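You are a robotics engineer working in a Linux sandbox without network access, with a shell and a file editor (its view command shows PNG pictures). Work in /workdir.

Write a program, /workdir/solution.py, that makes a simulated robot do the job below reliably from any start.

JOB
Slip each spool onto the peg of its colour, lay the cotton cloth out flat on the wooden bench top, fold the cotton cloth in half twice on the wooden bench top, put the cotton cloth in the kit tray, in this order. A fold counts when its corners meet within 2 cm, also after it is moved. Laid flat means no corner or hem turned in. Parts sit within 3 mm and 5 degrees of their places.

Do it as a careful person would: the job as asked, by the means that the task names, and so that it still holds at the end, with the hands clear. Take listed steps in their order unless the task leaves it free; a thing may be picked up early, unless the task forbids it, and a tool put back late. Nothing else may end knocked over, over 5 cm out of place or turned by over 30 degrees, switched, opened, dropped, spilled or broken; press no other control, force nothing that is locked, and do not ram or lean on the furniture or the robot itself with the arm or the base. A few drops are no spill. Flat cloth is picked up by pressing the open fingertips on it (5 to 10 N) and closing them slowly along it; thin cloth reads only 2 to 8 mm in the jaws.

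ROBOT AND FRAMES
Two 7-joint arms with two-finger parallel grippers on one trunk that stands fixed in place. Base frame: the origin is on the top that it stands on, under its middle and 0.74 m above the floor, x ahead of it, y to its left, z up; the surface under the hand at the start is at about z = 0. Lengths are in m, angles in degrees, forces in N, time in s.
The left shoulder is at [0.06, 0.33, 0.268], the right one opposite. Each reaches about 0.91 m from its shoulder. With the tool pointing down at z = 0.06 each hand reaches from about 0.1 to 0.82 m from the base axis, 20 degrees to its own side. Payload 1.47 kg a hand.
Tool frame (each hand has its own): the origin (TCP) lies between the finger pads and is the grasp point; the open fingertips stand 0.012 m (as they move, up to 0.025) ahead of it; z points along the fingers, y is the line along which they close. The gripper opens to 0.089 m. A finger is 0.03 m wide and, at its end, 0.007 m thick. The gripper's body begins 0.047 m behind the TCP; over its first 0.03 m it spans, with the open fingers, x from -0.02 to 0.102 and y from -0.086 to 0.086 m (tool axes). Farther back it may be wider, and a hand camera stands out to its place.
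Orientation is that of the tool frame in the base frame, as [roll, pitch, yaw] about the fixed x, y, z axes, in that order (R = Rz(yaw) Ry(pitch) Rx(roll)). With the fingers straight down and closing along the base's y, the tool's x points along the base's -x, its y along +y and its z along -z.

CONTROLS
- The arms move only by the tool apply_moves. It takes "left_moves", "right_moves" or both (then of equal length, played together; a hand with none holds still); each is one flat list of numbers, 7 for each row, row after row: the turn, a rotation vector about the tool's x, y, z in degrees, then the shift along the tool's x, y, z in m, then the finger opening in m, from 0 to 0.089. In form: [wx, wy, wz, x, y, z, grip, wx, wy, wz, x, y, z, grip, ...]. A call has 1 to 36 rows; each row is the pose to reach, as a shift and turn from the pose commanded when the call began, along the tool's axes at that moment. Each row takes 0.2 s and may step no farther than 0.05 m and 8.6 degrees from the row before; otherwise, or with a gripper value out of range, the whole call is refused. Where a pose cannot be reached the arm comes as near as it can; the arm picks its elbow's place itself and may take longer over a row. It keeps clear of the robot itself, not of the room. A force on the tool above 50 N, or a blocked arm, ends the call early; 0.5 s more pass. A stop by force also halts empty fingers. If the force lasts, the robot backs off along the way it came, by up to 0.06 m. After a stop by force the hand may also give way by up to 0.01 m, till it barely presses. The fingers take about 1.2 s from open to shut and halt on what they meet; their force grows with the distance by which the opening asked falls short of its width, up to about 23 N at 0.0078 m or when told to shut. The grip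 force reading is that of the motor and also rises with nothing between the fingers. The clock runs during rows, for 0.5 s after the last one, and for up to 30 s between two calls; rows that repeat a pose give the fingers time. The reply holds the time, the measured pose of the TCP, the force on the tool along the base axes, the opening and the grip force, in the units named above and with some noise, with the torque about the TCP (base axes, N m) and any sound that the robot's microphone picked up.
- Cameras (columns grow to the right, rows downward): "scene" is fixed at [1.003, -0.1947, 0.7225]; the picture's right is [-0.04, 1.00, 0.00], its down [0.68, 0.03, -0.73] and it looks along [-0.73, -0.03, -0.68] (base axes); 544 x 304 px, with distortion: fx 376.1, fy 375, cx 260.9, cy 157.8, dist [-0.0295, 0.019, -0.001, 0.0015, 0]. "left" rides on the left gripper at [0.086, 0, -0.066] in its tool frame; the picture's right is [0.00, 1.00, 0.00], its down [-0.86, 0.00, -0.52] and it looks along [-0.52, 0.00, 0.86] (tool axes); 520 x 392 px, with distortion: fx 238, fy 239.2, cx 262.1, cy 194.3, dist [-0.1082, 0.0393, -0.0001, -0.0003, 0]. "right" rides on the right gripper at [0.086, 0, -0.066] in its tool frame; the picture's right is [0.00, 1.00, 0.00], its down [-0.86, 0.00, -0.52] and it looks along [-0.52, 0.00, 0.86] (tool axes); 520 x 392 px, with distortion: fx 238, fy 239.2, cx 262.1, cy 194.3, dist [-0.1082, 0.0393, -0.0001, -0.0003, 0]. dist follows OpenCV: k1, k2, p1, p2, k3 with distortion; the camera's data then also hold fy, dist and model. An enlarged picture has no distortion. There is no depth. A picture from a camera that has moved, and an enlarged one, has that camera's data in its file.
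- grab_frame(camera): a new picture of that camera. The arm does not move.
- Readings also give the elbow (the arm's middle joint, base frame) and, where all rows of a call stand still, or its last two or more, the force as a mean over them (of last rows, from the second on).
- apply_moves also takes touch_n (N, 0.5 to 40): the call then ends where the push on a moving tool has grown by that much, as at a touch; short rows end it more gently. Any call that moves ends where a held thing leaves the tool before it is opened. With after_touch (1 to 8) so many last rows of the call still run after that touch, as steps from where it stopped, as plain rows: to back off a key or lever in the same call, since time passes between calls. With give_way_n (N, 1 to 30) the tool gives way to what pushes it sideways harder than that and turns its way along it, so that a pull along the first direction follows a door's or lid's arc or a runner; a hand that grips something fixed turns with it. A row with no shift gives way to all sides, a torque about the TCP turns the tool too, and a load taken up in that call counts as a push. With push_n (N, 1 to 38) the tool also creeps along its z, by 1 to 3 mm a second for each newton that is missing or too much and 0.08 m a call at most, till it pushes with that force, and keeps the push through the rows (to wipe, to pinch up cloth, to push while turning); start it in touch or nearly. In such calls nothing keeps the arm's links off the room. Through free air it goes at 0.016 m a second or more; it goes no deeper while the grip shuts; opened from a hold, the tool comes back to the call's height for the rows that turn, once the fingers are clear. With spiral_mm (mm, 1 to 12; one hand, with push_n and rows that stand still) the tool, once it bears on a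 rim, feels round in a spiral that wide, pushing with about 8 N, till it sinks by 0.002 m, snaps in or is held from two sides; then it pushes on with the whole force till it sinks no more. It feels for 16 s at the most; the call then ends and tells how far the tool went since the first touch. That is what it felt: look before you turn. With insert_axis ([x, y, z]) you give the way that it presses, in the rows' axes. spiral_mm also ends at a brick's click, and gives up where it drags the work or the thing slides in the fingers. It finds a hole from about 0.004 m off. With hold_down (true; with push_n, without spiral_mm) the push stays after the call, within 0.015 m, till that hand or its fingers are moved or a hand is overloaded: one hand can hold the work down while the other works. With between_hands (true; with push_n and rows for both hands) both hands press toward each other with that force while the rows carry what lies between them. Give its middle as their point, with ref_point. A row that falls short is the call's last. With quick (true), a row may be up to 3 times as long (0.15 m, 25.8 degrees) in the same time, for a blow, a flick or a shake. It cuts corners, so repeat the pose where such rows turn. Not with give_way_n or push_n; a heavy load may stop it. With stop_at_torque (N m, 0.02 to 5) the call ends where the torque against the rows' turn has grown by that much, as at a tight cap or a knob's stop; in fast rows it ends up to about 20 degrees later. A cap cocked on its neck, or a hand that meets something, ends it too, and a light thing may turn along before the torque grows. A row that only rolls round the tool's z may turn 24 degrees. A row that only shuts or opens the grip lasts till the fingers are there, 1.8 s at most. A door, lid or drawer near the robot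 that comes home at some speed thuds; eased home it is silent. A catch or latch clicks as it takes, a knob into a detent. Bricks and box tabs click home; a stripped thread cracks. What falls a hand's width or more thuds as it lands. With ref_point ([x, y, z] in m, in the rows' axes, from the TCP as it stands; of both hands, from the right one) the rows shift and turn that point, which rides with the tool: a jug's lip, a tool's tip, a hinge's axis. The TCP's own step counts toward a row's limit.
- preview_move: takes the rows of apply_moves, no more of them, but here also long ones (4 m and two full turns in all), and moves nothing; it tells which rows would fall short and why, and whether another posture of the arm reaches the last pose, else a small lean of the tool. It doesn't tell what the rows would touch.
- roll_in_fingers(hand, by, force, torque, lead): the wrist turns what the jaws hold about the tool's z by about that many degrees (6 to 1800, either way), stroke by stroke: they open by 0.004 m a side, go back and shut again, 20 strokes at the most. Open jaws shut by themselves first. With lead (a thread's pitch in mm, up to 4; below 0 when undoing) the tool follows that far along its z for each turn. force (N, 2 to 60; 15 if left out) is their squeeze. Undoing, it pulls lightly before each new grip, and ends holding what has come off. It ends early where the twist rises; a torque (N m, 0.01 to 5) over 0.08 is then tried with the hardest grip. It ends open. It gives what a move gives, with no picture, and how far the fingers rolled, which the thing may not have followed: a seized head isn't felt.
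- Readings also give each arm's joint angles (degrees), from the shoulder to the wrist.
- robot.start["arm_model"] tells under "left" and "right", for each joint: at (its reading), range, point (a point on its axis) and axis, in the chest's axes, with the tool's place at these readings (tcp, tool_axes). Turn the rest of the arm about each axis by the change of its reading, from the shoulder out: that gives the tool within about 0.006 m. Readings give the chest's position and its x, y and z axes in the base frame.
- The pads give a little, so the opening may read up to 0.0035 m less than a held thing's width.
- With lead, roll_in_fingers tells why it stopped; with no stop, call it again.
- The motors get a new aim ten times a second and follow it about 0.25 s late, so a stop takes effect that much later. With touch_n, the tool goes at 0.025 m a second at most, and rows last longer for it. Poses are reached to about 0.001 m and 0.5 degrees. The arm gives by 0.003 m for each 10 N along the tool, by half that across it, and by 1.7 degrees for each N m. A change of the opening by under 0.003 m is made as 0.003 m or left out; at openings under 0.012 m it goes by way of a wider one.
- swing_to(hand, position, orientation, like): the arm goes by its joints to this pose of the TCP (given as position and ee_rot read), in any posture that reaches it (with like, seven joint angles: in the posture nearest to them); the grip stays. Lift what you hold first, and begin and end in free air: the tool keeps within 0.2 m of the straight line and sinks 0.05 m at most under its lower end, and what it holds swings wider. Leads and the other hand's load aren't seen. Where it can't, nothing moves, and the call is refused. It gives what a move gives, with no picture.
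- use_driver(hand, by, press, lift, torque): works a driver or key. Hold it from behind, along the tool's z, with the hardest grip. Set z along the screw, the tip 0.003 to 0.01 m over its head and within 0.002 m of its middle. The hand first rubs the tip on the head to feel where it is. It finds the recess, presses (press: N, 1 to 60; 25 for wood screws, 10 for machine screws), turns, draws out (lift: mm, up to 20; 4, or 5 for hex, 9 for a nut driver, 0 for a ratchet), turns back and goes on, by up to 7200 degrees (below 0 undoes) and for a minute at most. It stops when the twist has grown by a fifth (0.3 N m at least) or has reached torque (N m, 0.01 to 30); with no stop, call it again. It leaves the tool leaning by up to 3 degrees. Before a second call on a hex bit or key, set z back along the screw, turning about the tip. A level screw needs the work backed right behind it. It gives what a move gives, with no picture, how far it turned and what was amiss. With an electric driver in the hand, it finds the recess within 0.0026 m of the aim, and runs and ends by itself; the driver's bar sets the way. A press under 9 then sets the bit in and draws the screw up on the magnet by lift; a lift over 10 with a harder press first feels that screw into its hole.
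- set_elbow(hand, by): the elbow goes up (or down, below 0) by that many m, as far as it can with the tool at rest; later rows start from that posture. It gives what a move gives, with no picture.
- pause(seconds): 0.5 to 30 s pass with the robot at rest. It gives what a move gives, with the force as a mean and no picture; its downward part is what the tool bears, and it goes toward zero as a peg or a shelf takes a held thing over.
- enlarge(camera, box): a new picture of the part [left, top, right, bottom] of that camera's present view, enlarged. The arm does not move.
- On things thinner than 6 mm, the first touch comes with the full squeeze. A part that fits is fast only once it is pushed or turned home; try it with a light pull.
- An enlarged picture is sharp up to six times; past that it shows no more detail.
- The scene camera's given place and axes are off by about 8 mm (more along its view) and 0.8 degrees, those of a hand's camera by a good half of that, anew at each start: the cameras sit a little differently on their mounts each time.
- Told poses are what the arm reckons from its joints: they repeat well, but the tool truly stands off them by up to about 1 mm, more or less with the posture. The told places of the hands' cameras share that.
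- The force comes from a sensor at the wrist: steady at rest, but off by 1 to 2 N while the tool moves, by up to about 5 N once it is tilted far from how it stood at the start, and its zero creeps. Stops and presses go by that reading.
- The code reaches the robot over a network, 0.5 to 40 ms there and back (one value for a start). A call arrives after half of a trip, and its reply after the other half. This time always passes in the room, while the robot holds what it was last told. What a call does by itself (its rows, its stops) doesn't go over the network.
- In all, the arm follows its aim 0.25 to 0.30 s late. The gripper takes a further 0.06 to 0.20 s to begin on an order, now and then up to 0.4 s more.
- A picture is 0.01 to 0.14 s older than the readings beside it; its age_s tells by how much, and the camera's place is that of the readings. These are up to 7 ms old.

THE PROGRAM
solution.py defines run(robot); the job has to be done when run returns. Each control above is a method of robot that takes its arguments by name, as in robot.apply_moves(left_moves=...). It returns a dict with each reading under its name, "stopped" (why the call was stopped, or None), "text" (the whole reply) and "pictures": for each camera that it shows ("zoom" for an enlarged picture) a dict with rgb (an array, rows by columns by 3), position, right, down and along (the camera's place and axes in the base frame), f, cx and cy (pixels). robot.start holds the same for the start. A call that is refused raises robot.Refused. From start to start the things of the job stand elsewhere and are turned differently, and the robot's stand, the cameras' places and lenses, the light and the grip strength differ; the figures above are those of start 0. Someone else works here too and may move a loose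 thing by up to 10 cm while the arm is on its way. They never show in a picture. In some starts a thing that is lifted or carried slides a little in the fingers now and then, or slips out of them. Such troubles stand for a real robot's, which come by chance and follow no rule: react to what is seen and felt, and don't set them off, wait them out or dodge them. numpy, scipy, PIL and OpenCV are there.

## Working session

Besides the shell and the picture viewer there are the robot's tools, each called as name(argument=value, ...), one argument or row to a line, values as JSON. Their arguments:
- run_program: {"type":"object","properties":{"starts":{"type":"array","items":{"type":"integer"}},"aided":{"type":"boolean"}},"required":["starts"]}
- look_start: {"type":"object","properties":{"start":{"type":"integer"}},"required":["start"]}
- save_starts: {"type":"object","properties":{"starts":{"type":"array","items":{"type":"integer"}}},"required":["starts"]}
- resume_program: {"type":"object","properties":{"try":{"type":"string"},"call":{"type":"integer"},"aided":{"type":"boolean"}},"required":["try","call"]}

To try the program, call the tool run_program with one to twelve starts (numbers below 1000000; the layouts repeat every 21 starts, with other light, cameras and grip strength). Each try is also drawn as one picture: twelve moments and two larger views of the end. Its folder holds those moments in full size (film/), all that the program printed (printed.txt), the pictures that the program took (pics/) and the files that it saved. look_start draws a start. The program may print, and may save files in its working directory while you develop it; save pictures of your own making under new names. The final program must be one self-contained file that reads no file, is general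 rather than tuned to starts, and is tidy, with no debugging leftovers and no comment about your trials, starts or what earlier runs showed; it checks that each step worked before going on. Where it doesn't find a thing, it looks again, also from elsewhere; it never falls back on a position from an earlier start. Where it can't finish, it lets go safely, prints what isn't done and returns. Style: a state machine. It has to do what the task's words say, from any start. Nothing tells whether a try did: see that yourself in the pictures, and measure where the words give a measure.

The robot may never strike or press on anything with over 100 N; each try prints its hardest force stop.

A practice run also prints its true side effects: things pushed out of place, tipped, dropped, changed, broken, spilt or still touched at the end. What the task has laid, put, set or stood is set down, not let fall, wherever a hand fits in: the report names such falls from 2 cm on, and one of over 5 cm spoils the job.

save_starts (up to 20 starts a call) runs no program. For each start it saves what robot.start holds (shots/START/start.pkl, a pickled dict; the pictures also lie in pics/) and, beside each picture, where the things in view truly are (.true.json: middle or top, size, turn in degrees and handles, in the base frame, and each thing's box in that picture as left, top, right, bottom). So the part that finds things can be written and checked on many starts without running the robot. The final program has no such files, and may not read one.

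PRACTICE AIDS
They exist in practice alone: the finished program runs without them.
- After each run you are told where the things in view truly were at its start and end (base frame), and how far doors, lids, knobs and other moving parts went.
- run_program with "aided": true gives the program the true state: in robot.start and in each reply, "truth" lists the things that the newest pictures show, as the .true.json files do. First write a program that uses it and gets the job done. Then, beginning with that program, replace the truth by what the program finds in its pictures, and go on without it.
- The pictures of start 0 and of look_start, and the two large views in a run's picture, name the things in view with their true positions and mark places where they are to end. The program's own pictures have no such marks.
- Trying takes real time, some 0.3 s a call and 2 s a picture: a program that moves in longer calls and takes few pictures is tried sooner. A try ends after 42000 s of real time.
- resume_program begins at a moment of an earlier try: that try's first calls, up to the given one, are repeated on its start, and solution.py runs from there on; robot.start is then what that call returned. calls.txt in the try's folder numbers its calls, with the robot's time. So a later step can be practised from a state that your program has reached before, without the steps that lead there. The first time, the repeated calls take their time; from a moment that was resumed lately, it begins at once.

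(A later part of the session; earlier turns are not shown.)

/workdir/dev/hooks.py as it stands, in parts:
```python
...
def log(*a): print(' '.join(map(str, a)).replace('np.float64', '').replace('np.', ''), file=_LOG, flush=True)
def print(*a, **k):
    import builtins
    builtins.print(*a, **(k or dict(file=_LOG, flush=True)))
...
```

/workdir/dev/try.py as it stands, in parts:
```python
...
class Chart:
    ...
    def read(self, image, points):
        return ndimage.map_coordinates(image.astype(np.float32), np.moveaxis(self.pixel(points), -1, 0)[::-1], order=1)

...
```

run_program(
  starts=[0,6,7,10,13,15,16,17,22,23,26,29],
  aided=true,
)

```text
start 0: the program ran to its end; ended at 449 s after 235 calls; force stops 0; side effects: none; picture: runs/027_start0/film.png
truly, at the start (base frame, m): twine spool middle [0.4, 0.128, 0.027], turned -14.0 degrees; twine spool middle [0.386, 0.028, 0.027], turned -14.0 degrees; twine spool middle [0.524, 0.087, 0.027], turned -14.0 degrees; twine spool middle [0.476, -0.004, 0.027], turned -14.0 degrees; cotton cloth middle [0.206, -0.63, 0.023], its own corners [[0.118, -0.717, 0.009], [0.224, -0.697, 0.001], [0.267, -0.711, 0.032], [0.175, -0.555, 0.001]], 27% lying open; wooden bench top top [0.217, -0.12, 0.0], turned 90.0 degrees; kit tray top [0.444, 0.057, 0.006], turned 166.0 degrees; kit tray middle [0.437, 0.026, 0.025], turned 166.0 degrees
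truly, at the end (base frame, m): twine spool middle [0.493, -0.123, 0.027], turned -29.0 degrees; twine spool middle [0.434, -0.109, 0.027], turned -20.0 degrees; twine spool middle [0.376, -0.095, 0.027], turned -39.0 degrees; twine spool middle [0.318, -0.08, 0.027], turned -32.0 degrees; cotton cloth middle [0.327, -0.379, 0.004], its own corners [[0.482, -0.561, 0.003], [0.497, -0.221, 0.01], [0.207, -0.204, 0.006], [0.175, -0.506, 0.011]], 80% lying open; wooden bench top top [0.217, -0.12, 0.0], turned 90.0 degrees; kit tray top [0.443, 0.053, 0.006], turned 166.0 degrees; kit tray middle [0.436, 0.022, 0.025], turned 166.0 degrees

start 6: the program ran to its end; ended at 478 s after 240 calls; force stops 0; side effects: none; picture: runs/027_start6/film.png
truly, at the start (base frame, m): twine spool middle [0.376, 0.237, 0.027], turned 150.0 degrees; twine spool middle [0.416, 0.329, 0.027], turned 150.0 degrees; twine spool middle [0.268, 0.31, 0.027], turned 150.0 degrees; twine spool middle [0.339, 0.385, 0.027], turned 150.0 degrees; cotton cloth middle [0.23, -0.342, 0.025], its own corners [[0.204, -0.465, 0.001], [0.276, -0.387, 0.001], [0.287, -0.361, 0.003], [0.178, -0.259, 0.001]], 24% lying open; wooden bench top top [0.167, 0.18, 0.0], turned 90.0 degrees; kit tray top [0.352, 0.318, 0.006], turned -30.0 degrees; kit tray middle [0.368, 0.345, 0.025], turned -30.0 degrees
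truly, at the end (base frame, m): twine spool middle [0.356, 0.496, 0.027], turned -164.0 degrees; twine spool middle [0.407, 0.466, 0.027], turned 173.0 degrees; twine spool middle [0.459, 0.436, 0.027], turned 172.0 degrees; twine spool middle [0.512, 0.406, 0.027], turned 149.0 degrees; cotton cloth middle [0.307, -0.012, 0.007], its own corners [[0.397, 0.106, 0.001], [0.501, -0.125, 0.001], [0.184, -0.208, 0.001], [0.233, 0.098, 0.025]], 66% lying open; wooden bench top top [0.167, 0.18, 0.0], turned 90.0 degrees; kit tray top [0.353, 0.315, 0.006], turned -30.0 degrees; kit tray middle [0.369, 0.342, 0.025], turned -30.0 degrees

start 7: the program ran to its end; ended at 543 s after 292 calls; force stops 0; side effects: none; picture: runs/027_start7/film.png
truly, at the start (base frame, m): twine spool middle [0.463, 0.205, 0.027], turned -132.0 degrees; twine spool middle [0.382, 0.264, 0.027], turned -132.0 degrees; twine spool middle [0.369, 0.114, 0.027], turned -132.0 degrees; twine spool middle [0.311, 0.2, 0.027], turned -132.0 degrees; cotton cloth middle [0.285, -0.361, 0.022], its own corners [[0.199, -0.453, 0.001], [0.303, -0.394, 0.001], [0.412, -0.392, 0.008], [0.206, -0.273, 0.001]], 29% lying open; wooden bench top top [0.218, 0.13, 0.0], turned 90.0 degrees; kit tray top [0.38, 0.199, 0.006], turned 48.0 degrees; kit tray middle [0.356, 0.22, 0.025], turned 48.0 degrees
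truly, at the end (base frame, m): twine spool middle [0.202, 0.235, 0.027], turned -147.0 degrees; twine spool middle [0.242, 0.28, 0.027], turned -135.0 degrees; twine spool middle [0.283, 0.325, 0.027], turned -103.0 degrees; twine spool middle [0.322, 0.369, 0.027], turned -96.0 degrees; cotton cloth middle [0.385, -0.384, 0.023], its own corners [[0.342, -0.348, 0.016], [0.301, -0.432, 0.001], [0.33, -0.457, 0.001], [0.355, -0.409, 0.001]], 13% lying open; wooden bench top top [0.218, 0.13, 0.0], turned 90.0 degrees; kit tray top [0.38, 0.197, 0.006], turned 48.0 degrees; kit tray middle [0.357, 0.218, 0.025], turned 48.0 degrees

start 10: the program ran to its end; ended at 175 s after 110 calls; force stops 0; side effects: none; picture: runs/027_start10/film.png
truly, at the start (base frame, m): twine spool middle [0.357, 0.366, 0.027], turned -21.0 degrees; twine spool middle [0.331, 0.269, 0.027], turned -21.0 degrees; twine spool middle [0.475, 0.311, 0.027], turned -21.0 degrees; twine spool middle [0.416, 0.226, 0.027], turned -21.0 degrees; cotton cloth middle [0.227, -0.374, 0.025], its own corners [[0.157, -0.471, 0.001], [0.246, -0.443, 0.018], [0.344, -0.434, 0.002], [0.171, -0.297, 0.001]], 24% lying open; kit tray top [0.392, 0.29, 0.006], turned 159.0 degrees; kit tray middle [0.381, 0.261, 0.025], turned 159.0 degrees
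truly, at the end (base frame, m): twine spool middle [0.42, 0.105, 0.027], turned -59.0 degrees; twine spool middle [0.364, 0.127, 0.027], turned -48.0 degrees; twine spool middle [0.308, 0.147, 0.027], turned -51.0 degrees; twine spool middle [0.251, 0.169, 0.027], turned -45.0 degrees; cotton cloth middle [0.227, -0.374, 0.025], its own corners [[0.157, -0.471, 0.001], [0.246, -0.443, 0.018], [0.344, -0.434, 0.002], [0.171, -0.297, 0.001]], 24% lying open; wooden bench top top [0.218, 0.13, 0.0], turned 90.0 degrees; kit tray top [0.392, 0.286, 0.006], turned 159.0 degrees; kit tray middle [0.381, 0.256, 0.025], turned 159.0 degrees

start 13: the program ran to its end; ended at 778 s after 386 calls; force stops 0; side effects: none; picture: runs/027_start13/film.png
truly, at the start (base frame, m): twine spool middle [0.283, 0.325, 0.027], turned 45.0 degrees; twine spool middle [0.361, 0.262, 0.027], turned 45.0 degrees; twine spool middle [0.382, 0.41, 0.027], turned 45.0 degrees; twine spool middle [0.435, 0.322, 0.027], turned 45.0 degrees; cotton cloth middle [0.273, -0.382, 0.024], its own corners [[0.189, -0.459, 0.008], [0.281, -0.423, 0.001], [0.37, -0.452, 0.028], [0.225, -0.333, 0.001]], 25% lying open; wooden bench top top [0.218, 0.18, 0.0], turned 90.0 degrees; kit tray top [0.367, 0.326, 0.006], turned -135.0 degrees; kit tray middle [0.389, 0.304, 0.025], turned -135.0 degrees
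truly, at the end (base frame, m): twine spool middle [0.545, 0.276, 0.027], turned 40.0 degrees; twine spool middle [0.501, 0.233, 0.027], turned 40.0 degrees; twine spool middle [0.46, 0.19, 0.027], turned 12.0 degrees; twine spool middle [0.417, 0.148, 0.027], turned 19.0 degrees; cotton cloth middle [0.39, -0.267, 0.002], its own corners [[0.206, -0.113, 0.001], [0.234, -0.454, 0.007], [0.575, -0.42, 0.001], [0.48, -0.105, 0.009]], 88% lying open; wooden bench top top [0.218, 0.18, 0.0], turned 90.0 degrees; kit tray top [0.369, 0.325, 0.006], turned -135.0 degrees; kit tray middle [0.391, 0.302, 0.025], turned -135.0 degrees

start 15: the program ran to its end; ended at 468 s after 250 calls; force stops 0; side effects: none; picture: runs/027_start15/film.png
truly, at the start (base frame, m): twine spool middle [0.415, 0.229, 0.027], turned -158.0 degrees; twine spool middle [0.369, 0.318, 0.027], turned -158.0 degrees; twine spool middle [0.291, 0.19, 0.027], turned -158.0 degrees; twine spool middle [0.277, 0.292, 0.027], turned -158.0 degrees; cotton cloth middle [0.278, -0.383, 0.021], its own corners [[0.177, -0.444, 0.001], [0.288, -0.44, 0.003], [0.342, -0.483, 0.012], [0.278, -0.264, 0.001]], 23% lying open; wooden bench top top [0.168, 0.13, 0.0], turned 90.0 degrees; kit tray top [0.338, 0.261, 0.006], turned 22.0 degrees; kit tray middle [0.326, 0.29, 0.025], turned 22.0 degrees
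truly, at the end (base frame, m): twine spool middle [0.197, 0.373, 0.027], turned -125.0 degrees; twine spool middle [0.252, 0.395, 0.027], turned -137.0 degrees; twine spool middle [0.309, 0.417, 0.027], turned -108.0 degrees; twine spool middle [0.364, 0.439, 0.027], turned -128.0 degrees; cotton cloth middle [0.358, -0.337, 0.017], its own corners [[0.269, -0.197, 0.011], [0.386, -0.456, 0.004], [0.376, -0.485, 0.006], [0.375, -0.177, 0.023]], 22% lying open; wooden bench top top [0.168, 0.13, 0.0], turned 90.0 degrees; kit tray top [0.339, 0.259, 0.006], turned 22.0 degrees; kit tray middle [0.327, 0.288, 0.025], turned 22.0 degrees

start 16: the program ran to its end; ended at 564 s after 277 calls; force stops 0; side effects: none; picture: runs/027_start16/film.png
truly, at the start (base frame, m): twine spool middle [0.522, 0.371, 0.027], turned -109.0 degrees; twine spool middle [0.424, 0.394, 0.027], turned -109.0 degrees; twine spool middle [0.469, 0.251, 0.027], turned -109.0 degrees; twine spool middle [0.383, 0.308, 0.027], turned -109.0 degrees; cotton cloth middle [0.28, -0.369, 0.024], its own corners [[0.223, -0.485, 0.004], [0.303, -0.405, 0.005], [0.37, -0.404, 0.027], [0.203, -0.293, 0.001]], 26% lying open; kit tray top [0.447, 0.334, 0.006], turned 71.0 degrees; kit tray middle [0.417, 0.344, 0.025], turned 71.0 degrees
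truly, at the end (base frame, m): twine spool middle [0.268, 0.302, 0.027], turned -123.0 degrees; twine spool middle [0.288, 0.359, 0.027], turned -112.0 degrees; twine spool middle [0.307, 0.416, 0.027], turned -80.0 degrees; twine spool middle [0.327, 0.472, 0.027], turned -77.0 degrees; cotton cloth middle [0.454, 0.332, 0.013], its own corners [[0.383, 0.243, 0.008], [0.37, 0.244, 0.008], [0.371, 0.248, 0.009], [0.383, 0.248, 0.007]], 25% lying open; wooden bench top top [0.217, 0.18, 0.0], turned 90.0 degrees; kit tray top [0.447, 0.335, 0.006], turned 71.0 degrees; kit tray middle [0.417, 0.345, 0.025], turned 71.0 degrees

start 17: the program ran to its end; ended at 575 s after 283 calls; force stops 0; side effects: none; picture: runs/027_start17/film.png
truly, at the start (base frame, m): twine spool middle [0.265, 0.216, 0.027], turned 93.0 degrees; twine spool middle [0.364, 0.23, 0.027], turned 93.0 degrees; twine spool middle [0.269, 0.346, 0.027], turned 93.0 degrees; twine spool middle [0.37, 0.326, 0.027], turned 93.0 degrees; cotton cloth middle [0.297, -0.401, 0.023], its own corners [[0.195, -0.486, 0.018], [0.284, -0.458, 0.036], [0.349, -0.481, 0.003], [0.255, -0.304, 0.001]], 23% lying open; kit tray top [0.321, 0.279, 0.006], turned -88.0 degrees; kit tray middle [0.352, 0.28, 0.025], turned -88.0 degrees
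truly, at the end (base frame, m): twine spool middle [0.479, 0.374, 0.027], turned 128.0 degrees; twine spool middle [0.481, 0.315, 0.027], turned 107.0 degrees; twine spool middle [0.481, 0.254, 0.027], turned 77.0 degrees; twine spool middle [0.483, 0.194, 0.027], turned 75.0 degrees; cotton cloth middle [0.279, -0.341, 0.008], its own corners [[0.305, -0.503, 0.001], [0.411, -0.219, 0.007], [0.242, -0.141, 0.001], [0.296, -0.43, 0.001]], 43% lying open; wooden bench top top [0.218, 0.13, 0.0], turned 90.0 degrees; kit tray top [0.322, 0.281, 0.006], turned -88.0 degrees; kit tray middle [0.354, 0.282, 0.025], turned -88.0 degrees

start 22: the program ran to its end; ended at 593 s after 308 calls; force stops 0; side effects: none; picture: runs/027_start22/film.png
truly, at the start (base frame, m): twine spool middle [0.298, 0.312, 0.027], turned 87.0 degrees; twine spool middle [0.398, 0.315, 0.027], turned 87.0 degrees; twine spool middle [0.315, 0.441, 0.027], turned 87.0 degrees; twine spool middle [0.414, 0.41, 0.027], turned 87.0 degrees; cotton cloth middle [0.325, -0.259, 0.025], its own corners [[0.236, -0.337, 0.003], [0.325, -0.317, 0.025], [0.4, -0.356, 0.001], [0.31, -0.148, 0.001]], 26% lying open; wooden bench top top [0.217, 0.23, 0.0], turned 90.0 degrees; kit tray top [0.36, 0.368, 0.006], turned -94.0 degrees; kit tray middle [0.391, 0.366, 0.025], turned -94.0 degrees
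truly, at the end (base frame, m): twine spool middle [0.526, 0.443, 0.027], turned 105.0 degrees; twine spool middle [0.522, 0.383, 0.027], turned 96.0 degrees; twine spool middle [0.518, 0.323, 0.027], turned 63.0 degrees; twine spool middle [0.514, 0.263, 0.027], turned 66.0 degrees; cotton cloth middle [0.444, -0.027, 0.001], its own corners [[0.284, 0.161, 0.002], [0.261, -0.187, 0.007], [0.607, -0.204, 0.001], [0.631, 0.125, 0.0]], 95% lying open; wooden bench top top [0.217, 0.23, 0.0], turned 90.0 degrees; kit tray top [0.362, 0.365, 0.006], turned -94.0 degrees; kit tray middle [0.393, 0.363, 0.025], turned -94.0 degrees

start 23: the program ran to its end; ended at 696 s after 327 calls; force stops 0; side effects: none; picture: runs/027_start23/film.png
truly, at the start (base frame, m): twine spool middle [0.406, 0.414, 0.027], turned -5.0 degrees; twine spool middle [0.407, 0.313, 0.027], turned -5.0 degrees; twine spool middle [0.535, 0.392, 0.027], turned -5.0 degrees; twine spool middle [0.501, 0.295, 0.027], turned -5.0 degrees; cotton cloth middle [0.31, -0.317, 0.024], its own corners [[0.234, -0.409, 0.004], [0.303, -0.358, 0.022], [0.433, -0.393, 0.01], [0.286, -0.225, 0.001]], 25% lying open; wooden bench top top [0.218, 0.18, 0.0], turned 90.0 degrees; kit tray top [0.461, 0.35, 0.006], turned 175.0 degrees; kit tray middle [0.458, 0.319, 0.025], turned 175.0 degrees
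truly, at the end (base frame, m): twine spool middle [0.537, 0.185, 0.027], turned -32.0 degrees; twine spool middle [0.477, 0.19, 0.027], turned -21.0 degrees; twine spool middle [0.417, 0.195, 0.027], turned -33.0 degrees; twine spool middle [0.358, 0.201, 0.027], turned -24.0 degrees; cotton cloth middle [0.359, -0.031, 0.009], its own corners [[0.528, -0.139, 0.007], [0.517, 0.043, 0.003], [0.231, 0.045, 0.004], [0.271, -0.175, 0.001]], 55% lying open; wooden bench top top [0.218, 0.18, 0.0], turned 90.0 degrees; kit tray top [0.461, 0.351, 0.006], turned 175.0 degrees; kit tray middle [0.458, 0.319, 0.025], turned 175.0 degrees

start 26: the program ran to its end; ended at 411 s after 215 calls; force stops 1, the hardest at 56 N; side effects: none; picture: runs/027_start26/film.png
truly, at the start (base frame, m): twine spool middle [0.446, 0.281, 0.027], turned -173.0 degrees; twine spool middle [0.423, 0.378, 0.027], turned -173.0 degrees; twine spool middle [0.316, 0.273, 0.027], turned -173.0 degrees; twine spool middle [0.328, 0.376, 0.027], turned -173.0 degrees; cotton cloth middle [0.253, -0.3, 0.022], its own corners [[0.219, -0.426, 0.018], [0.294, -0.336, 0.008], [0.326, -0.326, 0.008], [0.195, -0.239, 0.001]], 23% lying open; wooden bench top top [0.218, 0.23, 0.0], turned 90.0 degrees; kit tray top [0.379, 0.331, 0.006], turned 7.0 degrees; kit tray middle [0.375, 0.362, 0.025], turned 7.0 degrees
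truly, at the end (base frame, m): twine spool middle [0.274, 0.473, 0.027], turned -130.0 degrees; twine spool middle [0.333, 0.48, 0.027], turned -150.0 degrees; twine spool middle [0.393, 0.488, 0.027], turned -136.0 degrees; twine spool middle [0.453, 0.495, 0.027], turned -162.0 degrees; cotton cloth middle [0.464, 0.014, 0.002], its own corners [[0.323, 0.176, 0.027], [0.269, -0.132, 0.001], [0.615, -0.183, 0.001], [0.621, 0.135, 0.004]], 93% lying open; wooden bench top top [0.218, 0.23, 0.0], turned 90.0 degrees; kit tray top [0.384, 0.327, 0.006], turned 8.0 degrees; kit tray middle [0.38, 0.358, 0.025], turned 8.0 degrees

start 29: the program ran to its end; ended at 563 s after 283 calls; force stops 1, the hardest at 59 N; side effects: none; picture: runs/027_start29/film.png
truly, at the start (base frame, m): twine spool middle [0.391, 0.236, 0.027], turned 159.0 degrees; twine spool middle [0.418, 0.333, 0.027], turned 159.0 degrees; twine spool middle [0.274, 0.293, 0.027], turned 159.0 degrees; twine spool middle [0.333, 0.377, 0.027], turned 159.0 degrees; cotton cloth middle [0.264, -0.358, 0.026], its own corners [[0.221, -0.457, 0.001], [0.3, -0.385, 0.001], [0.396, -0.385, 0.001], [0.187, -0.276, 0.001]], 27% lying open; wooden bench top top [0.217, 0.18, 0.0], turned 90.0 degrees; kit tray top [0.356, 0.313, 0.006], turned -22.0 degrees; kit tray middle [0.368, 0.342, 0.025], turned -22.0 degrees
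truly, at the end (base frame, m): twine spool middle [0.332, 0.492, 0.027], turned -155.0 degrees; twine spool middle [0.387, 0.469, 0.027], turned -179.0 degrees; twine spool middle [0.443, 0.448, 0.027], turned -176.0 degrees; twine spool middle [0.499, 0.425, 0.027], turned 162.0 degrees; cotton cloth middle [0.338, -0.015, 0.006], its own corners [[0.453, 0.183, 0.024], [0.51, -0.15, 0.001], [0.242, -0.208, 0.001], [0.312, 0.086, 0.001]], 68% lying open; wooden bench top top [0.217, 0.18, 0.0], turned 90.0 degrees; kit tray top [0.356, 0.312, 0.006], turned -22.0 degrees; kit tray middle [0.368, 0.341, 0.025], turned -22.0 degrees
```

```bash
cd /workdir
cat > dev/sum.py <<'E'
import sys,glob,re
short={'survey':'V','mount_spools':'M','inspect':'.','spread':'S','smooth':'s','fold_once':'1','fold_twice':'2','stow':'T','finish':'F','unfold':'U','mend':'m'}
for d in sorted(glob.glob(f'/workdir/runs/{sys.argv[1]}_start*'),key=lambda d:int(d.split('start')[-1])):
    L=open(d+'/log.txt').read().splitlines(); s=''
    for l in L:
        if l.startswith('STATE'): s+=short.get(l.split()[1],'?'); last=l
        elif l.startswith('TROUBLE'): s+='!'
        elif l.startswith('DRAW (True'): s+='d'
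        elif l.startswith('TRUE inspect'):
            o=float(l.split('open')[1].split()[0]); s=s[:-1]+(f' {round(o*100)} ' if l.startswith('TRUE inspect0') else f' <{l.split("spread")[1].strip()}> ')
    print(d.split('start')[-1],s,'|',last[6:],'|',L[-1][:60])
E
python3 dev/sum.py 027; grep -h TROUBLE runs/027_*/log.txt | cut -c1-110 | sort | uniq -c | sort -rn | head -50
```

```text
0 VMM 27 Sd 46 S! 28 S! 22 S 26 sS! 19 S 30 sS 24 sSd 27 S 80 s! 80 s! 80  | inspect t 446.2 real 3587 | Not done: cloth folded twice, cloth in the tray
6 VMM 24 S 59 sS 89 sS 84 sS 94 sS 86 s 86 s 79 S 87 sS! 29 S 34 sS 66 s | smooth t 478.2 real 3274 | Not done: cloth folded twice, cloth in the tray
7 VMM 29 S 83 s 97 s 98 S 92 sS 85 s 90 s 96 S 90 s 99 1 <[8, 354]> 2 <[4, 20]> T <[25, 53]> S! 13 S! 13 S! 13 S! 13 S! 13  | inspect t 540.0 real 3333 | Not done: cloth folded twice, cloth in the tray
10 VMM 24 S! 24 S! 24 S! 24 S! 24 S! 24 S! 24 S! 24 S! 24 S! 24  | inspect t 172.3 real 639 | Not done: cloth folded twice, cloth in the tray
13 VMM 25 S 52 sS 90 sS 95 s 98 s 98 S 91 s 100 1 <[8, 361]> 2! <[14, 356]> S 91 s 96 s 96 S 92 s 100 1 <[8, 358]> 2! <[17, 353]> 2! <[18, 355]> 2! <[26, 352]> S 90 sS 88  | inspect t 768.9 real 5060 | Not done: cloth folded twice, cloth in the tray
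15 VMM 23 S! 28 S 50 sS! 24 S 41 sS! 26 S! 21 S! 21 S! 21 S! 22  | inspect t 459.4 real 3897 | Not done: cloth folded twice, cloth in the tray
16 VMM 26 S 83 s 91 s 95 S 94 s 99 1 <[14, 359]> 2! <[15, 350]> 2! <[18, 311]> S 47 sS 94 s 98 1 <[4, 357]> 2 <[7, 27]> T <[5, 14]> F | finish t 563.1 real 3845 | The job is done.
17 VMM 23 S 59 sS 84 sS 90 s 94 s 98 S 88 sS 91 s 99 1 <[7, 359]> 2! <[35, 355]> S 46 sS 58 sS 42 sS 43  | inspect t 565.9 real 3923 | Not done: cloth folded twice, cloth in the tray
22 VMM 26 S 89 s 94 s 94 Sd 87 S 86 s 88 s 89 Sd 79 S 86 s 91 s 91 Sd 82 S 92 s 94 s 95 Sd 90 S 88 s 95  | inspect t 586.7 real 3215 | Not done: cloth folded twice, cloth in the tray
23 VMM 25 S 59 sS 67 sS 89 s 94 s 94 S 88 s 100 1 <[14, 354]> 2 <[9, 20]> T! <[10, 19]> T! <[10, 20]> T! <[12, 19]> S 33 sS 41 sS 60 sS 65 sS 55  | inspect t 686.5 real 4867 | Not done: cloth folded twice, cloth in the tray
26 VMM 23 S! 26 S 72 sSd 71 S 77 s 78 sS! 78 S! 77 S! 77 S 91 sS 85 s 93 s | smooth t 410.6 real 2672 | Not done: cloth folded twice, cloth in the tray
29 VMM 27 S 83 s 97 s 98 S 97 s 98 1 <[8, 363]> 2! <[13, 356]> S 37 sS 28 sS 60 sS 63 sS 72 sS 68 sS! 68  | inspect t 557.0 real 3875 | Not done: cloth folded twice, cloth in the tray
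     13 TROUBLE swing_to was refused: it found no way there; nothing moved ['spread:1623', 'spread:1238', 'g:1754', 'l
      8 TROUBLE the fingers did not get both layers ['fold_twice:1639', 'g:1754', 'second:1472', 'g:1754', 'gather:149
      3 TROUBLE the arm fell short ['spread:1623', 'spread:1238', 'g:1754', 'lay_by:1276', 'g:1754', 'pinch:1166', 'go
      2 TROUBLE the arm fell short ['spread:1623', 'spread:1238', 'g:1754', 'lay_by:1283', 'go:315'] ('gap', (-0.003),
      2 TROUBLE the arm fell short ['spread:1623', 'spread:1238', 'g:1754', 'lay_by:1283', 'go:315'] ('gap', (-0.002),
      2 TROUBLE the arm fell short ['spread:1623', 'spread:1238', 'g:1754', 'lay_by:1283', 'go:315'] ('IK', 'left', [0
      2 TROUBLE swing_to was refused: it found no way there; nothing moved ['smooth:1628', 'g:1754', 'smooth:1342', 'r
      1 TROUBLE the fingers did not get hold of the crease ['stow:1644', 'g:1754', 'stow:1563'] ('gap', (-0.012), 'arm
      1 TROUBLE the fingers did not get hold of the crease ['stow:1644', 'g:1754', 'stow:1563'] ('gap', (-0.005), 'arm
      1 TROUBLE the fingers did not get hold of the crease ['stow:1644', 'g:1754', 'stow:1563'] ('gap', (-0.002), 'arm
      1 TROUBLE the arm fell short ['spread:1623', 'spread:1238', 'g:1754', 'lay_by:1283', 'go:315'] ('gap', (-0.01), 
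      1 TROUBLE the arm fell short ['spread:1623', 'spread:1238', 'g:1754', 'lay_by:1283', 'go:315'] ('gap', (-0.006),
      1 TROUBLE the arm fell short ['spread:1623', 'spread:1238', 'g:1754', 'lay_by:1283', 'go:315'] ('gap', (-0.004),
      1 TROUBLE the arm fell short ['spread:1623', 'spread:1238', 'g:1754', 'lay_by:1283', 'go:315'] ('gap', (-0.0), '
      1 TROUBLE stopped in row 8 (right hand): the arm was blocked (forearm on something outside); the commanded pose 
      1 TROUBLE stopped in row 3 (right hand): the arm was blocked; the commanded pose is now the measured one ['sprea
      1 TROUBLE stopped in row 3 (left hand): the force on the tool passed its limit at 59 N (the readings are from af
      1 TROUBLE stopped in row 17 (left hand): the held thing left the tool; the commanded pose is now the measured on
```

```bash
cd /workdir; for s in 0 6 10 15 26 29 7; do echo "=== $s"; grep -n -B2 TROUBLE runs/027_start$s/log.txt | cut -c1-330 | grep -v '^--' | awk '!seen[substr($0,index($0,":")+1)]++' | head -14; done
```

```text
=== 0
105-  [93] t=150.3 r p=[0.1547, -0.4848, 0.3648] o=[90, -18, 29] F=[-0.5, 2.6, -0.3] w=0.002 gf=22.8 j=[-28, -31, -22, 120, -4, 122, 45]  
106-LAY_BY failed (None, [297, -622], 0.44, [313, -360], 0.0, None)
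107:TROUBLE the arm fell short ['spread:1623', 'spread:1238', 'g:1754', 'lay_by:1283', 'go:315'] ('IK', 'left', [0.282, -0.382, 0.034], [0.01, 0.41, -0.91], [73.0, -15.0, 0.0, 125.0, 0.0, 65.0, 161.0])
145-  [116] t=192.2 r p=[0.1645, -0.4956, 0.3506] o=[90, -22, 35] F=[-0.9, 0.9, 0.2] w=0.0027 gf=23.2 j=[-18, -24, -32, 118, -4, 123, 46]  
146-LAY_BY failed (None, [358, -479], 0.0, [414, -169], 0.19, None)
147:TROUBLE the arm fell short ['spread:1623', 'spread:1238', 'g:1754', 'lay_by:1283', 'go:315'] ('gap', (-0.002), 'arms', (0.085), [25, 2], 'wall', [(0.165), (-0.002)], [[0.18, -0.24, 0.36], [0.18, -0.49, 0.36]])
216-  [154] t=272.1 r p=[0.1549, -0.4996, 0.3657] o=[90, -15, 26] F=[-1.0, 1.1, 0.2] w=0.002 gf=22.9 j=[-38, -30, -16, 120, -3, 118, 39]  
217-LAY_BY failed (None, [330, -461], 0.88, [217, -215], 0.01, None)
218:TROUBLE the arm fell short ['spread:1623', 'spread:1238', 'g:1754', 'lay_by:1283', 'go:315'] ('gap', (-0.01), 'arms', (0.51), [6, 6], 'wall', [(0.096), (-0.01)], [[0.44, 0.33, 0.24], [0.35, -0.34, 0.4]])
351-  [227] t=438.9 l swing p=[0.2174, -0.2229, 0.1599] o=[177, 0, 0] F=[0.2, 0.3, -1.0] w=0.0888 gf=0.0 j=[73, 24, 1, 97, 0, 59, 71]  
352-SMOOTH failed None
353:TROUBLE swing_to was refused: it found no way there; nothing moved ['smooth:1628', 'g:1754', 'smooth:1342', 'reach:386', 'swing:351', '_logged:1697', 'call:170'] ('gap', (-0.015), 'arms', (0.52), [2, 2], 'wall', [(0.097), (-0.015)], [[0.44, 0.33, 0.24], [0.33, -0.35, 0.4]])
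362-  [231] t=446.2 l swing p=[0.2183, -0.2216, 0.1601] o=[177, 0, 0] F=[0.1, 0.4, -0.8] w=0.0888 gf=0.1 j=[73, 23, 2, 98, -1, 59, 72]  
363-SMOOTH failed None
=== 6
306-  [195] t=380.5 r p=[0.195, -0.4772, 0.3664] o=[105, -28, 37] F=[0.0, 0.0, -0.4] w=0.002 gf=27.7 j=[0, -22, -42, 114, -1, 128, 42]  STOP stopped in row 8 (right hand): the arm was blocked (forearm on something outside); the commanded pose is now t
307-LAY_BY failed (None, [515, -246], 0.89, [501, 110], 0.0, None)
308:TROUBLE stopped in row 8 (right hand): the arm was blocked (forearm on something outside); the commanded pose is now the measured one ['spread:1623', 'spread:1238', 'g:1754', 'lay_by:1283', 'go:315'] ('gap', (-0.005), 'arms', (0.07), [21, 3], 'wall', [(0.165), (0.015)], [[0.1, -0.2, 0.36], [0.18, -0.49, 0.36]])
=== 10
75-  [74] t=114.8 l swing p=[0.1712, -0.2972, 0.1603] o=[-167, -12, -3] F=[0.0, 0.8, -0.1] w=0.0884 gf=0.0 j=[77, 36, -1, 78, 14, 67, 83]  
76-LAY_BY failed (None, [341, -435], 0.7, [153, -271], 0.51, None)
77:TROUBLE swing_to was refused: it found no way there; nothing moved ['spread:1623', 'spread:1238', 'g:1754', 'lay_by:1272', 'reach:386', 'swing:351', '_logged:1697', 'call:170'] ('gap', (-0.009), 'arms', (0.514), [6, 6], 'wall', [(0.097), (-0.009)], [[0.43, 0.33, 0.24], [0.31, -0.34, 0.42]])
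86-  [78] t=123.4 l swing p=[0.1713, -0.2976, 0.1599] o=[-168, -12, -3] F=[-0.2, 0.4, 0.2] w=0.0884 gf=0.1 j=[76, 37, -1, 77, 14, 67, 83]  
87-LAY_BY failed (None, [342, -435], 0.71, [153, -271], 0.47, None)
88:TROUBLE swing_to was refused: it found no way there; nothing moved ['spread:1623', 'spread:1238', 'g:1754', 'lay_by:1272', 'reach:386', 'swing:351', '_logged:1697', 'call:170'] ('gap', (-0.008), 'arms', (0.444), [15, 24], 'wall', [(0.088), (-0.008)], [[0.4, 0.24, 0.22], [0.34, -0.35, 0.37]])
96-  [81] t=131.3 l swing p=[0.1714, -0.2977, 0.1606] o=[-168, -12, -3] F=[-0.1, 0.5, 0.1] w=0.0884 gf=0.1 j=[76, 37, -1, 77, 14, 67, 83]  
97-LAY_BY failed (None, [342, -436], 0.67, [153, -271], 0.5, None)
98:TROUBLE swing_to was refused: it found no way there; nothing moved ['spread:1623', 'spread:1238', 'g:1754', 'lay_by:1272', 'reach:386', 'swing:351', '_logged:1697', 'call:170'] ('gap', (-0.0), 'arms', (0.511), [6, 6], 'wall', [(0.098), (-0.0)], [[0.44, 0.32, 0.24], [0.33, -0.34, 0.42]])
106-  [84] t=138.0 l swing p=[0.1701, -0.2981, 0.1605] o=[-167, -12, -3] F=[0.1, 0.2, 0.1] w=0.0884 gf=0.1 j=[76, 37, -1, 77, 14, 67, 83]  
107-LAY_BY failed (None, [342, -435], 0.71, [153, -271], 0.49, None)
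108:TROUBLE swing_to was refused: it found no way there; nothing moved ['spread:1623', 'spread:1238', 'g:1754', 'lay_by:1272', 'reach:386', 'swing:351', '_logged:1697', 'call:170'] ('gap', (-0.008), 'arms', (0.454), [15, 24], 'wall', [(0.088), (-0.008)], [[0.4, 0.25, 0.22], [0.33, -0.35, 0.38]])
116-  [87] t=144.7 l swing p=[0.1699, -0.2977, 0.1603] o=[-168, -12, -3] F=[-0.3, 0.7, 0.2] w=0.0884 gf=0.1 j=[77, 36, -1, 78, 13, 67, 83]  
117-LAY_BY failed (None, [342, -435], 0.72, [153, -271], 0.49, None)
=== 15
86-  [80] t=126.0 r p=[0.1669, -0.5232, 0.3645] o=[98, -16, 30] F=[-0.2, 2.0, -0.4] w=0.0028 gf=25.8 j=[-5, -30, -42, 114, -7, 121, 43]  
87-LAY_BY failed (None, [342, -484], 0.0, [272, -249], 0.25, None)
88:TROUBLE the arm fell short ['spread:1623', 'spread:1238', 'g:1754', 'lay_by:1283', 'go:315'] ('gap', (-0.004), 'arms', (0.073), [23, 3], 'wall', [(0.165), (-0.004)], [[0.15, -0.23, 0.36], [0.19, -0.51, 0.36]])
157-  [118] t=203.7 r p=[0.1677, -0.5263, 0.3648] o=[98, -11, 21] F=[-0.4, 0.4, 0.8] w=0.0025 gf=8.7 j=[-15, -35, -32, 119, -9, 114, 41]  
158-LAY_BY failed (None, [375, -445], 0.0, [279, -130], 0.32, None)
159:TROUBLE the arm fell short ['spread:1623', 'spread:1238', 'g:1754', 'lay_by:1283', 'go:315'] ('gap', (-0.0), 'arms', (0.076), [23, 3], 'wall', [(0.165), (-0.0)], [[0.15, -0.21, 0.36], [0.19, -0.53, 0.36]])
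227-  [155] t=286.5 r p=[0.1671, -0.5225, 0.3648] o=[98, -11, 21] F=[0.0, 0.3, 0.0] w=0.0025 gf=25.9 j=[-16, -35, -31, 119, -9, 114, 41]  
228-LAY_BY failed (None, [246, -553], 0.01, [359, -232], 0.01, None)
229:TROUBLE the arm fell short ['spread:1623', 'spread:1238', 'g:1754', 'lay_by:1283', 'go:315'] ('gap', (-0.002), 'arms', (-0.002), [12, 26], 'wall', [(0.165), (0.032)], [[0.35, -0.25, 0.15], [0.36, -0.28, 0.45]])
266-  [176] t=325.0 r p=[0.1658, -0.5153, 0.3656] o=[98, -13, 23] F=[-0.3, 0.3, 0.5] w=0.0036 gf=7.5 j=[-16, -34, -31, 119, -8, 116, 42]  
267-LAY_BY failed (None, [408, -515], 0.23, [403, -217], 0.15, None)
268:TROUBLE the arm fell short ['spread:1623', 'spread:1238', 'g:1754', 'lay_by:1283', 'go:315'] ('IK', 'left', [0.369, -0.234, 0.034], [0.08, 0.4, -0.91], [61.0, -15.0, 0.0, 125.0, 0.0, 65.0, 140.0])
305-  [197] t=361.2 r p=[0.1887, -0.5215, 0.367] o=[98, -10, 18] F=[-0.2, 1.3, 0.7] w=0.0031 gf=25.7 j=[-17, -34, -28, 119, -8, 112, 43]  
306-LAY_BY failed (None, [377, -499], 0.0, [352, -164], 0.03, None)
=== 26
87-  [88] t=140.5 r p=[0.2506, -0.3521, 0.0826] o=[98, -11, 28] F=[-0.1, -0.3, -0.2] w=0.0108 gf=23.1 j=[-13, -22, -16, 166, 16, 60, 44]  STOP stopped in row 3 (right hand): the arm was blocked; the commanded pose is now the measured one
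88-LAY_BY failed (None, [284, -370], 0.18, [279, -170], 0.07, None)
89:TROUBLE stopped in row 3 (right hand): the arm was blocked; the commanded pose is now the measured one ['spread:1623', 'spread:1238', 'g:1754', 'lay_by:1277', 'go:315'] ('gap', (-0.016), 'arms', (0.048), [21, 19], 'wall', [(0.165), (-0.016)], [[0.29, -0.15, 0.16], [0.28, -0.3, 0.16]])
214-PINCH failed ({'left': ([342, 190], 89, [0.0, 0.0]), 'right': ([351, -106], 270, [-0.0, -0.0])}, [(0.052, 13.9), (0.0497, 0.1)])
215-LAY_BY failed (None, [312, 205], 0.93, [321, -120], 0.86, None)
216:TROUBLE the arm fell short ['spread:1623', 'spread:1238', 'g:1754', 'lay_by:1276', 'g:1754', 'pinch:1166', 'go:315'] ('gap', (-0.003), 'arms', (0.079), [21, 21], 'wall', [(0.107), (0.119)], [[0.25, 0.14, 0.09], [0.28, -0.19, 0.09]])
230-PINCH failed ({'left': ([342, 188], 91, [-0.0, 0.0]), 'right': ([351, -105], 270, [0.0, -0.0])}, [(0.0504, 13.1), (0.05, 0.0)])
231-LAY_BY failed (None, [311, 202], 0.86, [321, -119], 0.84, None)
246-PINCH failed ({'left': ([345, 186], 88, [0.0, 0.0]), 'right': ([351, -106], 270, [0.0, -0.0])}, [(0.0511, 12.4), (0.0504, 0.0)])
247-LAY_BY failed (None, [315, 201], 0.83, [321, -120], 0.86, None)
248:TROUBLE the arm fell short ['spread:1623', 'spread:1238', 'g:1754', 'lay_by:1276', 'g:1754', 'pinch:1166', 'go:315'] ('gap', (-0.003), 'arms', (0.079), [21, 21], 'wall', [(0.108), (0.119)], [[0.25, 0.14, 0.09], [0.28, -0.19, 0.09]])
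=== 29
233-GATHER failed ({'left': [400.2, 50.4], 'right': [354.4, -53.0]}, [(0.0707, 0.0), (0.0703, 1.1)])
234-SECOND failed ([382, 6], 68, False)
235:TROUBLE the fingers did not get both layers ['fold_twice:1639', 'g:1754', 'second:1472', 'g:1754', 'gather:1496'] ('IK', 'right', [0.352, -0.067, 0.146], [0.05, 0.11, -0.99], [62.0, -17.0, -21.0, 144.0, -3.0, 44.0, -159.0])
449-PINCH failed ({'left': ([427, 173], 102, [-0.0, 0.0]), 'right': ([475, -143], 281, [0.0, -0.0])}, [(0.05, 1.2), (0.05, 0.0)])
450-LAY_BY failed (None, [507, -151], 0.53, [454, 193], 0.88, None)
451:TROUBLE stopped in row 3 (left hand): the force on the tool passed its limit at 59 N (the readings are from after the stop); the commanded pose is now the measured one ['spread:1623', 'spread:1238', 'g:1754', 'lay_by:1276', 'g:1754', 'pinch:1166', 'go:315'] ('gap', (-0.003), 'arms', (0.235), [15, 21], 'wall', [(0.116), (0.07
=== 7
383-  [249] t=478.2 r p=[0.348, -0.3762, 0.365] o=[99, -8, 3] F=[-0.2, -0.5, -0.5] w=0.0023 gf=3.9 j=[23, -32, -23, 119, -9, 98, 84]  STOP stopped in row 17 (left hand): the held thing left the tool; the commanded pose is now the measured one
384-LAY_BY failed (None, [515, 215], 0.91, [408, 311], 0.05, None)
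385:TROUBLE stopped in row 17 (left hand): the held thing left the tool; the commanded pose is now the measured one ['spread:1623', 'spread:1238', 'g:1754', 'lay_by:1277', 'go:315'] ('gap', (-0.012), 'arms', (0.188), [21, 2], 'wall', [(0.165), (0.018)], [[0.23, -0.1, 0.36], [0.27, -0.44, 0.37]])
414-  [276] t=519.4 r swing p=[0.3863, -0.419, 0.1604] o=[79, 5, 24] F=[-0.5, -0.4, 0.2] w=0.0889 gf=0.0 j=[-15, -15, -13, 146, 23, 59, 60]  
415-LAY_BY failed (None, [412, -444], 0.0, [356, -303], 0.15, None)
416:TROUBLE swing_to was refused: it found no way there; nothing moved ['spread:1623', 'spread:1238', 'g:1754', 'lay_by:1272', 'reach:386', 'swing:351', '_logged:1697', 'call:170'] ('gap', (-0.013), 'arms', (-0.013), [21, 26], 'wall', [(0.165), (0.073)], [[0.37, -0.32, 0.16], [0.43, -0.39, 0.27]])
424-  [279] t=526.0 r swing p=[0.3854, -0.419, 0.1599] o=[78, 5, 24] F=[-0.5, -0.2, -0.1] w=0.0889 gf=0.1 j=[-15, -16, -14, 146, 23, 59, 60]  
425-LAY_BY failed (None, [411, -445], 0.0, [355, -304], 0.07, None)
426:TROUBLE swing_to was refused: it found no way there; nothing moved ['spread:1623', 'spread:1238', 'g:1754', 'lay_by:1272', 'reach:386', 'swing:351', '_logged:1697', 'call:170'] ('gap', (-0.005), 'arms', (-0.005), [21, 26], 'wall', [(0.165), (0.071)], [[0.37, -0.32, 0.16], [0.43, -0.39, 0.27]])
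434-  [282] t=532.6 r swing p=[0.387, -0.418, 0.1599] o=[77, 5, 23] F=[-0.1, -0.5, -0.2] w=0.0889 gf=0.1 j=[-15, -16, -14, 146, 23, 58, 62]  
435-LAY_BY failed (None, [412, -445], 0.0, [355, -304], 0.08, None)
436:TROUBLE swing_to was refused: it found no way there; nothing moved ['spread:1623', 'spread:1238', 'g:1754', 'lay_by:1272', 'reach:386', 'swing:351', '_logged:1697', 'call:170'] ('gap', (-0.005), 'arms', (-0.005), [21, 25], 'wall', [(0.165), (0.07)], [[0.37, -0.32, 0.16], [0.44, -0.39, 0.27]])
445-  [286] t=540.0 l swing p=[0.3547, -0.3395, 0.1595] o=[144, 19, -14] F=[-0.3, -2.3, 1.0] w=0.0889 gf=0.0 j=[69, 42, 0, 75, -19, 44, 44]  
446-LAY_BY failed (None, [412, -445], 0.0, [355, -304], 0.09, None)
```

```bash
cd /workdir; cat dev/vis.py dev/tags.py; ls runs/027_start22 | head -60; grep -v '^  \[' runs/027_start22/log.txt | cut -c1-260 | sed -n 1,60p
```

```text
import pickle,glob,sys,os,numpy as np,cv2,time,json
ns={}
exec(''.join(open(f).read() for f in sorted(glob.glob('/workdir/src/*.py'))),ns); globals().update(ns)
np.set_printoptions(precision=3,suppress=True,linewidth=200)
def load(f,fix=None):
    d=pickle.load(open(f,'rb')); h=d.get('cam') or ('left' if 'left' in f[-10:] else 'right' if 'right' in f[-10:] else 'scene')
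    w=wood_colour(d['pic']['rgb']); w=d.get('wood',np.array([205.,171,140])) if w is None else w
    if fix is None: fix=d.get('fix',np.zeros(6))
    v=View(d['pic'],Rotation.from_euler('xyz',d['r'][h+'_ee_rot'],degrees=True).as_matrix() if h!='scene' else np.eye(3),w,fix); v.truth=d['truth']; v.r=d['r']; v.name=f; v.hand=h; return v
def dirs(run): return sorted(glob.glob(f'/workdir/runs/{run}_start*'),key=lambda d:int(d.split('start')[-1]))
def show(rgb): return np.ascontiguousarray(np.clip(rgb*[205,171,140],0,255).astype(np.uint8))
def montage(ims,cols,scale=1.0,path='/workdir/dev/v.png'):
    ims=[cv2.resize(np.clip(i,0,255).astype(np.uint8),None,fx=scale,fy=scale,interpolation=cv2.INTER_AREA) for i in ims]
    H=max(i.shape[0] for i in ims); W=max(i.shape[1] for i in ims)
    ims=[cv2.copyMakeBorder(i if i.ndim==3 else np.dstack([i]*3),0,H-i.shape[0],0,W-i.shape[1],0,0) for i in ims]
    while len(ims)%cols: ims.append(ims[0]*0)
    cv2.imwrite(path,np.vstack([np.hstack(ims[i:i+cols]) for i in range(0,len(ims),cols)])[...,::-1])
if os.path.exists('/workdir/dev/v.png'): os.remove('/workdir/dev/v.png')
import sys,glob,cv2,numpy as np,pickle,os
# tags.py RUN starts(comma|all) tag[,tag] cols scale
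run,starts,tags,cols,sc=sys.argv[1],sys.argv[2],sys.argv[3].split(','),int(sys.argv[4]),float(sys.argv[5])
ds=sorted(glob.glob(f'runs/{run}_start*'),key=lambda d:int(d.split('start')[-1])) if starts=='all' else [f'runs/{run}_start{s}' for s in starts.split(',')]
ims=[]
for d in ds:
    fs=sorted(f for t in tags for f in glob.glob(f'{d}/k*_{t}*.pkl'))
    row=[]
    for f in fs:
        x=pickle.load(open(f,'rb'))['pic']['rgb'][...,::-1]; x=cv2.copyMakeBorder(x[:392,:520],0,392-min(392,x.shape[0]),0,0,0)
        x=cv2.resize(x,None,fx=sc,fy=sc,interpolation=cv2.INTER_AREA)
        cv2.putText(x,d.split('start')[-1]+' '+os.path.basename(f)[1:-4],(3,13),0,0.42,(0,0,255),1); row.append(x)
    if cols<0:
        row=row[:-cols]
        while row and len(row)<-cols: row.append(row[0]*0)
    ims+=row
cols=abs(cols)
while len(ims)%cols: ims.append(ims[0]*0)
cv2.imwrite('dev/v.png',np.vstack([np.hstack(ims[i:i+cols]) for i in range(0,len(ims),cols)])); print(len(ims))
calls.txt
film
film.png
k003_survey_left.pkl
k004_survey_right.pkl
k007_survey_left.pkl
k008_survey_right.pkl
k011_survey_left.pkl
k012_survey_right.pkl
k014_survey_left.pkl
k015_survey_right.pkl
k018_mount_spools_left.pkl
k020_mount_spools_left.pkl
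k025_mount_spools_left.pkl
k031_mount_spools_left.pkl
k036_mount_spools_left.pkl
k043_mount_spools_left.pkl
k048_mount_spools_left.pkl
k055_mount_spools_left.pkl
k060_mount_spools_left.pkl
k067_mount_spools_left.pkl
k069_inspect0_right.pkl
k085_inspect0_right.pkl
k097_inspect0_right.pkl
k105_inspect0_right.pkl
k118_inspect0_left.pkl
k121_inspect0_right.pkl
k137_inspect0_right.pkl
k149_inspect0_right.pkl
k157_inspect0_right.pkl
k170_inspect0_left.pkl
k173_inspect0_right.pkl
k189_inspect0_right.pkl
k201_inspect0_right.pkl
k209_inspect0_right.pkl
k222_inspect0_left.pkl
k225_inspect0_right.pkl
k241_inspect0_right.pkl
k253_inspect0_right.pkl
k265_inspect0_right.pkl
k278_inspect0_right.pkl
k280_inspect0_right.pkl
k296_inspect0_right.pkl
k308_inspect0_right.pkl
log.txt
pics
printed.txt
solution.py
STATE survey t 0 real 0
SURVEY front 619 right -469 tray [399, 364] cloth [302, -255] {'left': ([-11, 0, 8], [0.32, 0.24, 0.12]), 'right': ([-3, 5, -3], [0.14, 0.5, 0.17])}
  cpu 6
STATE mount_spools t 20.1 real 63
SLIP_ON (True_, [523.7, 446.8], 4, (0.0402))
SLIP_ON (True_, [515.9, 326.6], 0, (0.04))
SLIP_ON (True_, [521.3, 385.2], 0, (0.0406))
SLIP_ON (True_, [512.9, 264.4], 0, (0.0403))
SPOOLS [([526, 443, 27], 0), ([522, 383, 27], 0), ([518, 323, 27], 0), ([514, 263, 27], 0)] filled [] pegs [[512, 267], [516, 327], [520, 387], [524, 447]]
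STATE mount_spools t 100.5 real 369
SPOOLS [([526, 443, 27], 0), ([522, 383, 27], 0), ([518, 323, 27], 0), ([514, 263, 27], 0)] filled ['purple', 'green', 'yellow', 'red'] pegs [[514, 262], [518, 321], [523, 381], [527, 441]]
STATE inspect t 102.7 real 376
SEEN inspect0 area 0.256 cut 0 None -> spread
TRUE inspect0 call 69 [[236, -337, 3], [325, -317, 25], [400, -356, 1], [310, -148, 1]] open 0.26 top 0.082 spread [94, 227]
STATE spread t 105.0 real 383
PINCH ({'left': ([323, -157], 178, [-0.0, 0.0]), 'right': ([395, -323], 391, [0.0, 0.0])}, [(0.0026, 3.7), (0.0019, 27.8)])
LAY_BY (True, [398, -356], 0.78, [302, -126], 0.15, ([410, -30], 0))
STATE inspect t 141.9 real 682
SEEN inspect0 area 0.874 cut 0 ('corners', [[564, -203], [551, 141], [243, 158], [234, -193]], 'sides', [330, 344, 308, 351], 'gaps', [3, 2, 2, 2]) -> smooth
TRUE inspect0 call 85 [[243, 160, 1], [236, -190, 9], [567, -198, 1], [541, 142, 1]] open 0.89 top 0.034 spread [331, 483]
STATE smooth t 149.5 real 707
SMOOTH True
STATE inspect t 162.2 real 781
SEEN inspect0 area 0.938 cut 0 ('corners', [[603, -215], [598, 145], [282, 174], [251, -171]], 'sides', [354, 360, 318, 346], 'gaps', [1, 3, 2, 0]) -> smooth
TRUE inspect0 call 97 [[281, 177, 1], [253, -170, 9], [606, -202, 1], [581, 139, 1]] open 0.94 top 0.017 spread [342, 499]
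STATE smooth t 168.8 real 805
SMOOTH True
STATE inspect t 180.2 real 861
SEEN inspect0 area 0.917 cut 0 ('corners', [[597, -204], [642, 147], [328, 208], [266, -135]], 'sides', [338, 354, 321, 349], 'gaps', [2, 9, 1, 2]) -> spread
TRUE inspect0 call 105 [[327, 212, 1], [266, -132, 9], [606, -199, 1], [622, 138, 3]] open 0.94 top 0.017 spread [337, 497]
STATE spread t 183.7 real 873
LAY_BY (False, [329, 208], 0.91, [266, -134], 0.96, False)
PINCH ({'right': ([356, 189], 261, [-0.0, -0.0])}, [(0.0883, 0.1), (0.0026, 8.1)])
DRAW (True, [329, 208], 0.91, [370, 110])
STATE inspect t 204.4 real 1041
SEEN inspect0 area 0.858 cut 0 ('corners', [[606, -188], [615, 176], [303, 173], [259, -130]], 'sides', [352, 364, 312, 306], 'gaps', [7, 11, 38, 3]) -> spread
TRUE inspect0 call 121 [[321, 113, 1], [260, -126, 8], [609, -180, 1], [597, 163, 1]] open 0.87 top 0.04 spread [280, 444]
STATE spread t 217.9 real 1090
PINCH ({'left': ([581, 142], 95, [-0.0, 0.0]), 'right': ([579, -168], 269, [-0.0, -0.0])}, [(0.0019, 11.3), (0.0019, 28.4)])
LAY_BY (True, [608, -183], 0.86, [609, 167], 0.26, ([410, -30], 0))
STATE inspect t 247.4 real 1391
SEEN inspect0 area 0.855 cut 0 ('corners', [[560, -199], [543, 157], [254, 171], [231, -175]], 'sides', [330, 356, 289, 346], 'gaps', [4, 2, 5, 2]) -> smooth
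TRUE inspect0 call 137 [[258, 169, 13], [234, -172, 9], [561, -190, 1], [526, 151, 1]] open 0.86 top 0.029 spread [328, 470]
STATE smooth t 256.7 real 1420
SMOOTH True
STATE inspect t 268.9 real 1494
SEEN inspect0 area 0.874 cut 0 ('corners', [[575, -199], [614, 158], [330, 223], [248, -114]], 'sides', [337, 359, 292, 347], 'gaps', [8, 7, 4, 3]) -> smooth
TRUE inspect0 call 149 [[333, 225, 4], [250, -111, 9], [580, -189, 1], [603, 149, 1]] open 0.88 top 0.019 spread [339, 482]
STATE smooth t 275.1 real 1514
SMOOTH True
STATE inspect t 285.2 real 1574
SEEN inspect0 area 0.865 cut 0 ('corners', [[588, -212], [658, 144], [386, 235], [268, -84]], 'sides', [344, 362, 287, 340], 'gaps', [7, 28, 7, 2]) -> spread
TRUE inspect0 call 157 [[383, 232, 1], [270, -83, 9], [600, -202, 1], [626, 127, -27]] open 0.89 top 0.016 spread [331, 485]
STATE spread t 288.7 real 1585
LAY_BY (False, [383, 226], 0.28, [269, -85], 0.95, False)
PINCH ({'right': ([409, 199], 259, [-0.0, -0.0])}, [(0.089, 0.0), (0.0026, 8.8)])
DRAW (True, [383, 226], 0.28, [370, 110])
STATE inspect t 310.1 real 1769
SEEN inspect0 area 0.774 cut 0 ('corners', [[589, -195], [638, 159], [369, 185], [263, -87]], 'sides', [344, 357, 270, 291], 'gaps', [9, 9, 21, 6]) -> spread
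TRUE inspect0 call 173 [[349, 149, 1], [268, -83, 9], [603, -181, 1], [639, 150, -16]] open 0.79 top 0.044 spread [290, 439]
```

```bash
cd /workdir; python3 dev/tags.py 027 22,6,7,13 inspect0 -10 0.38
```

```text
40
```

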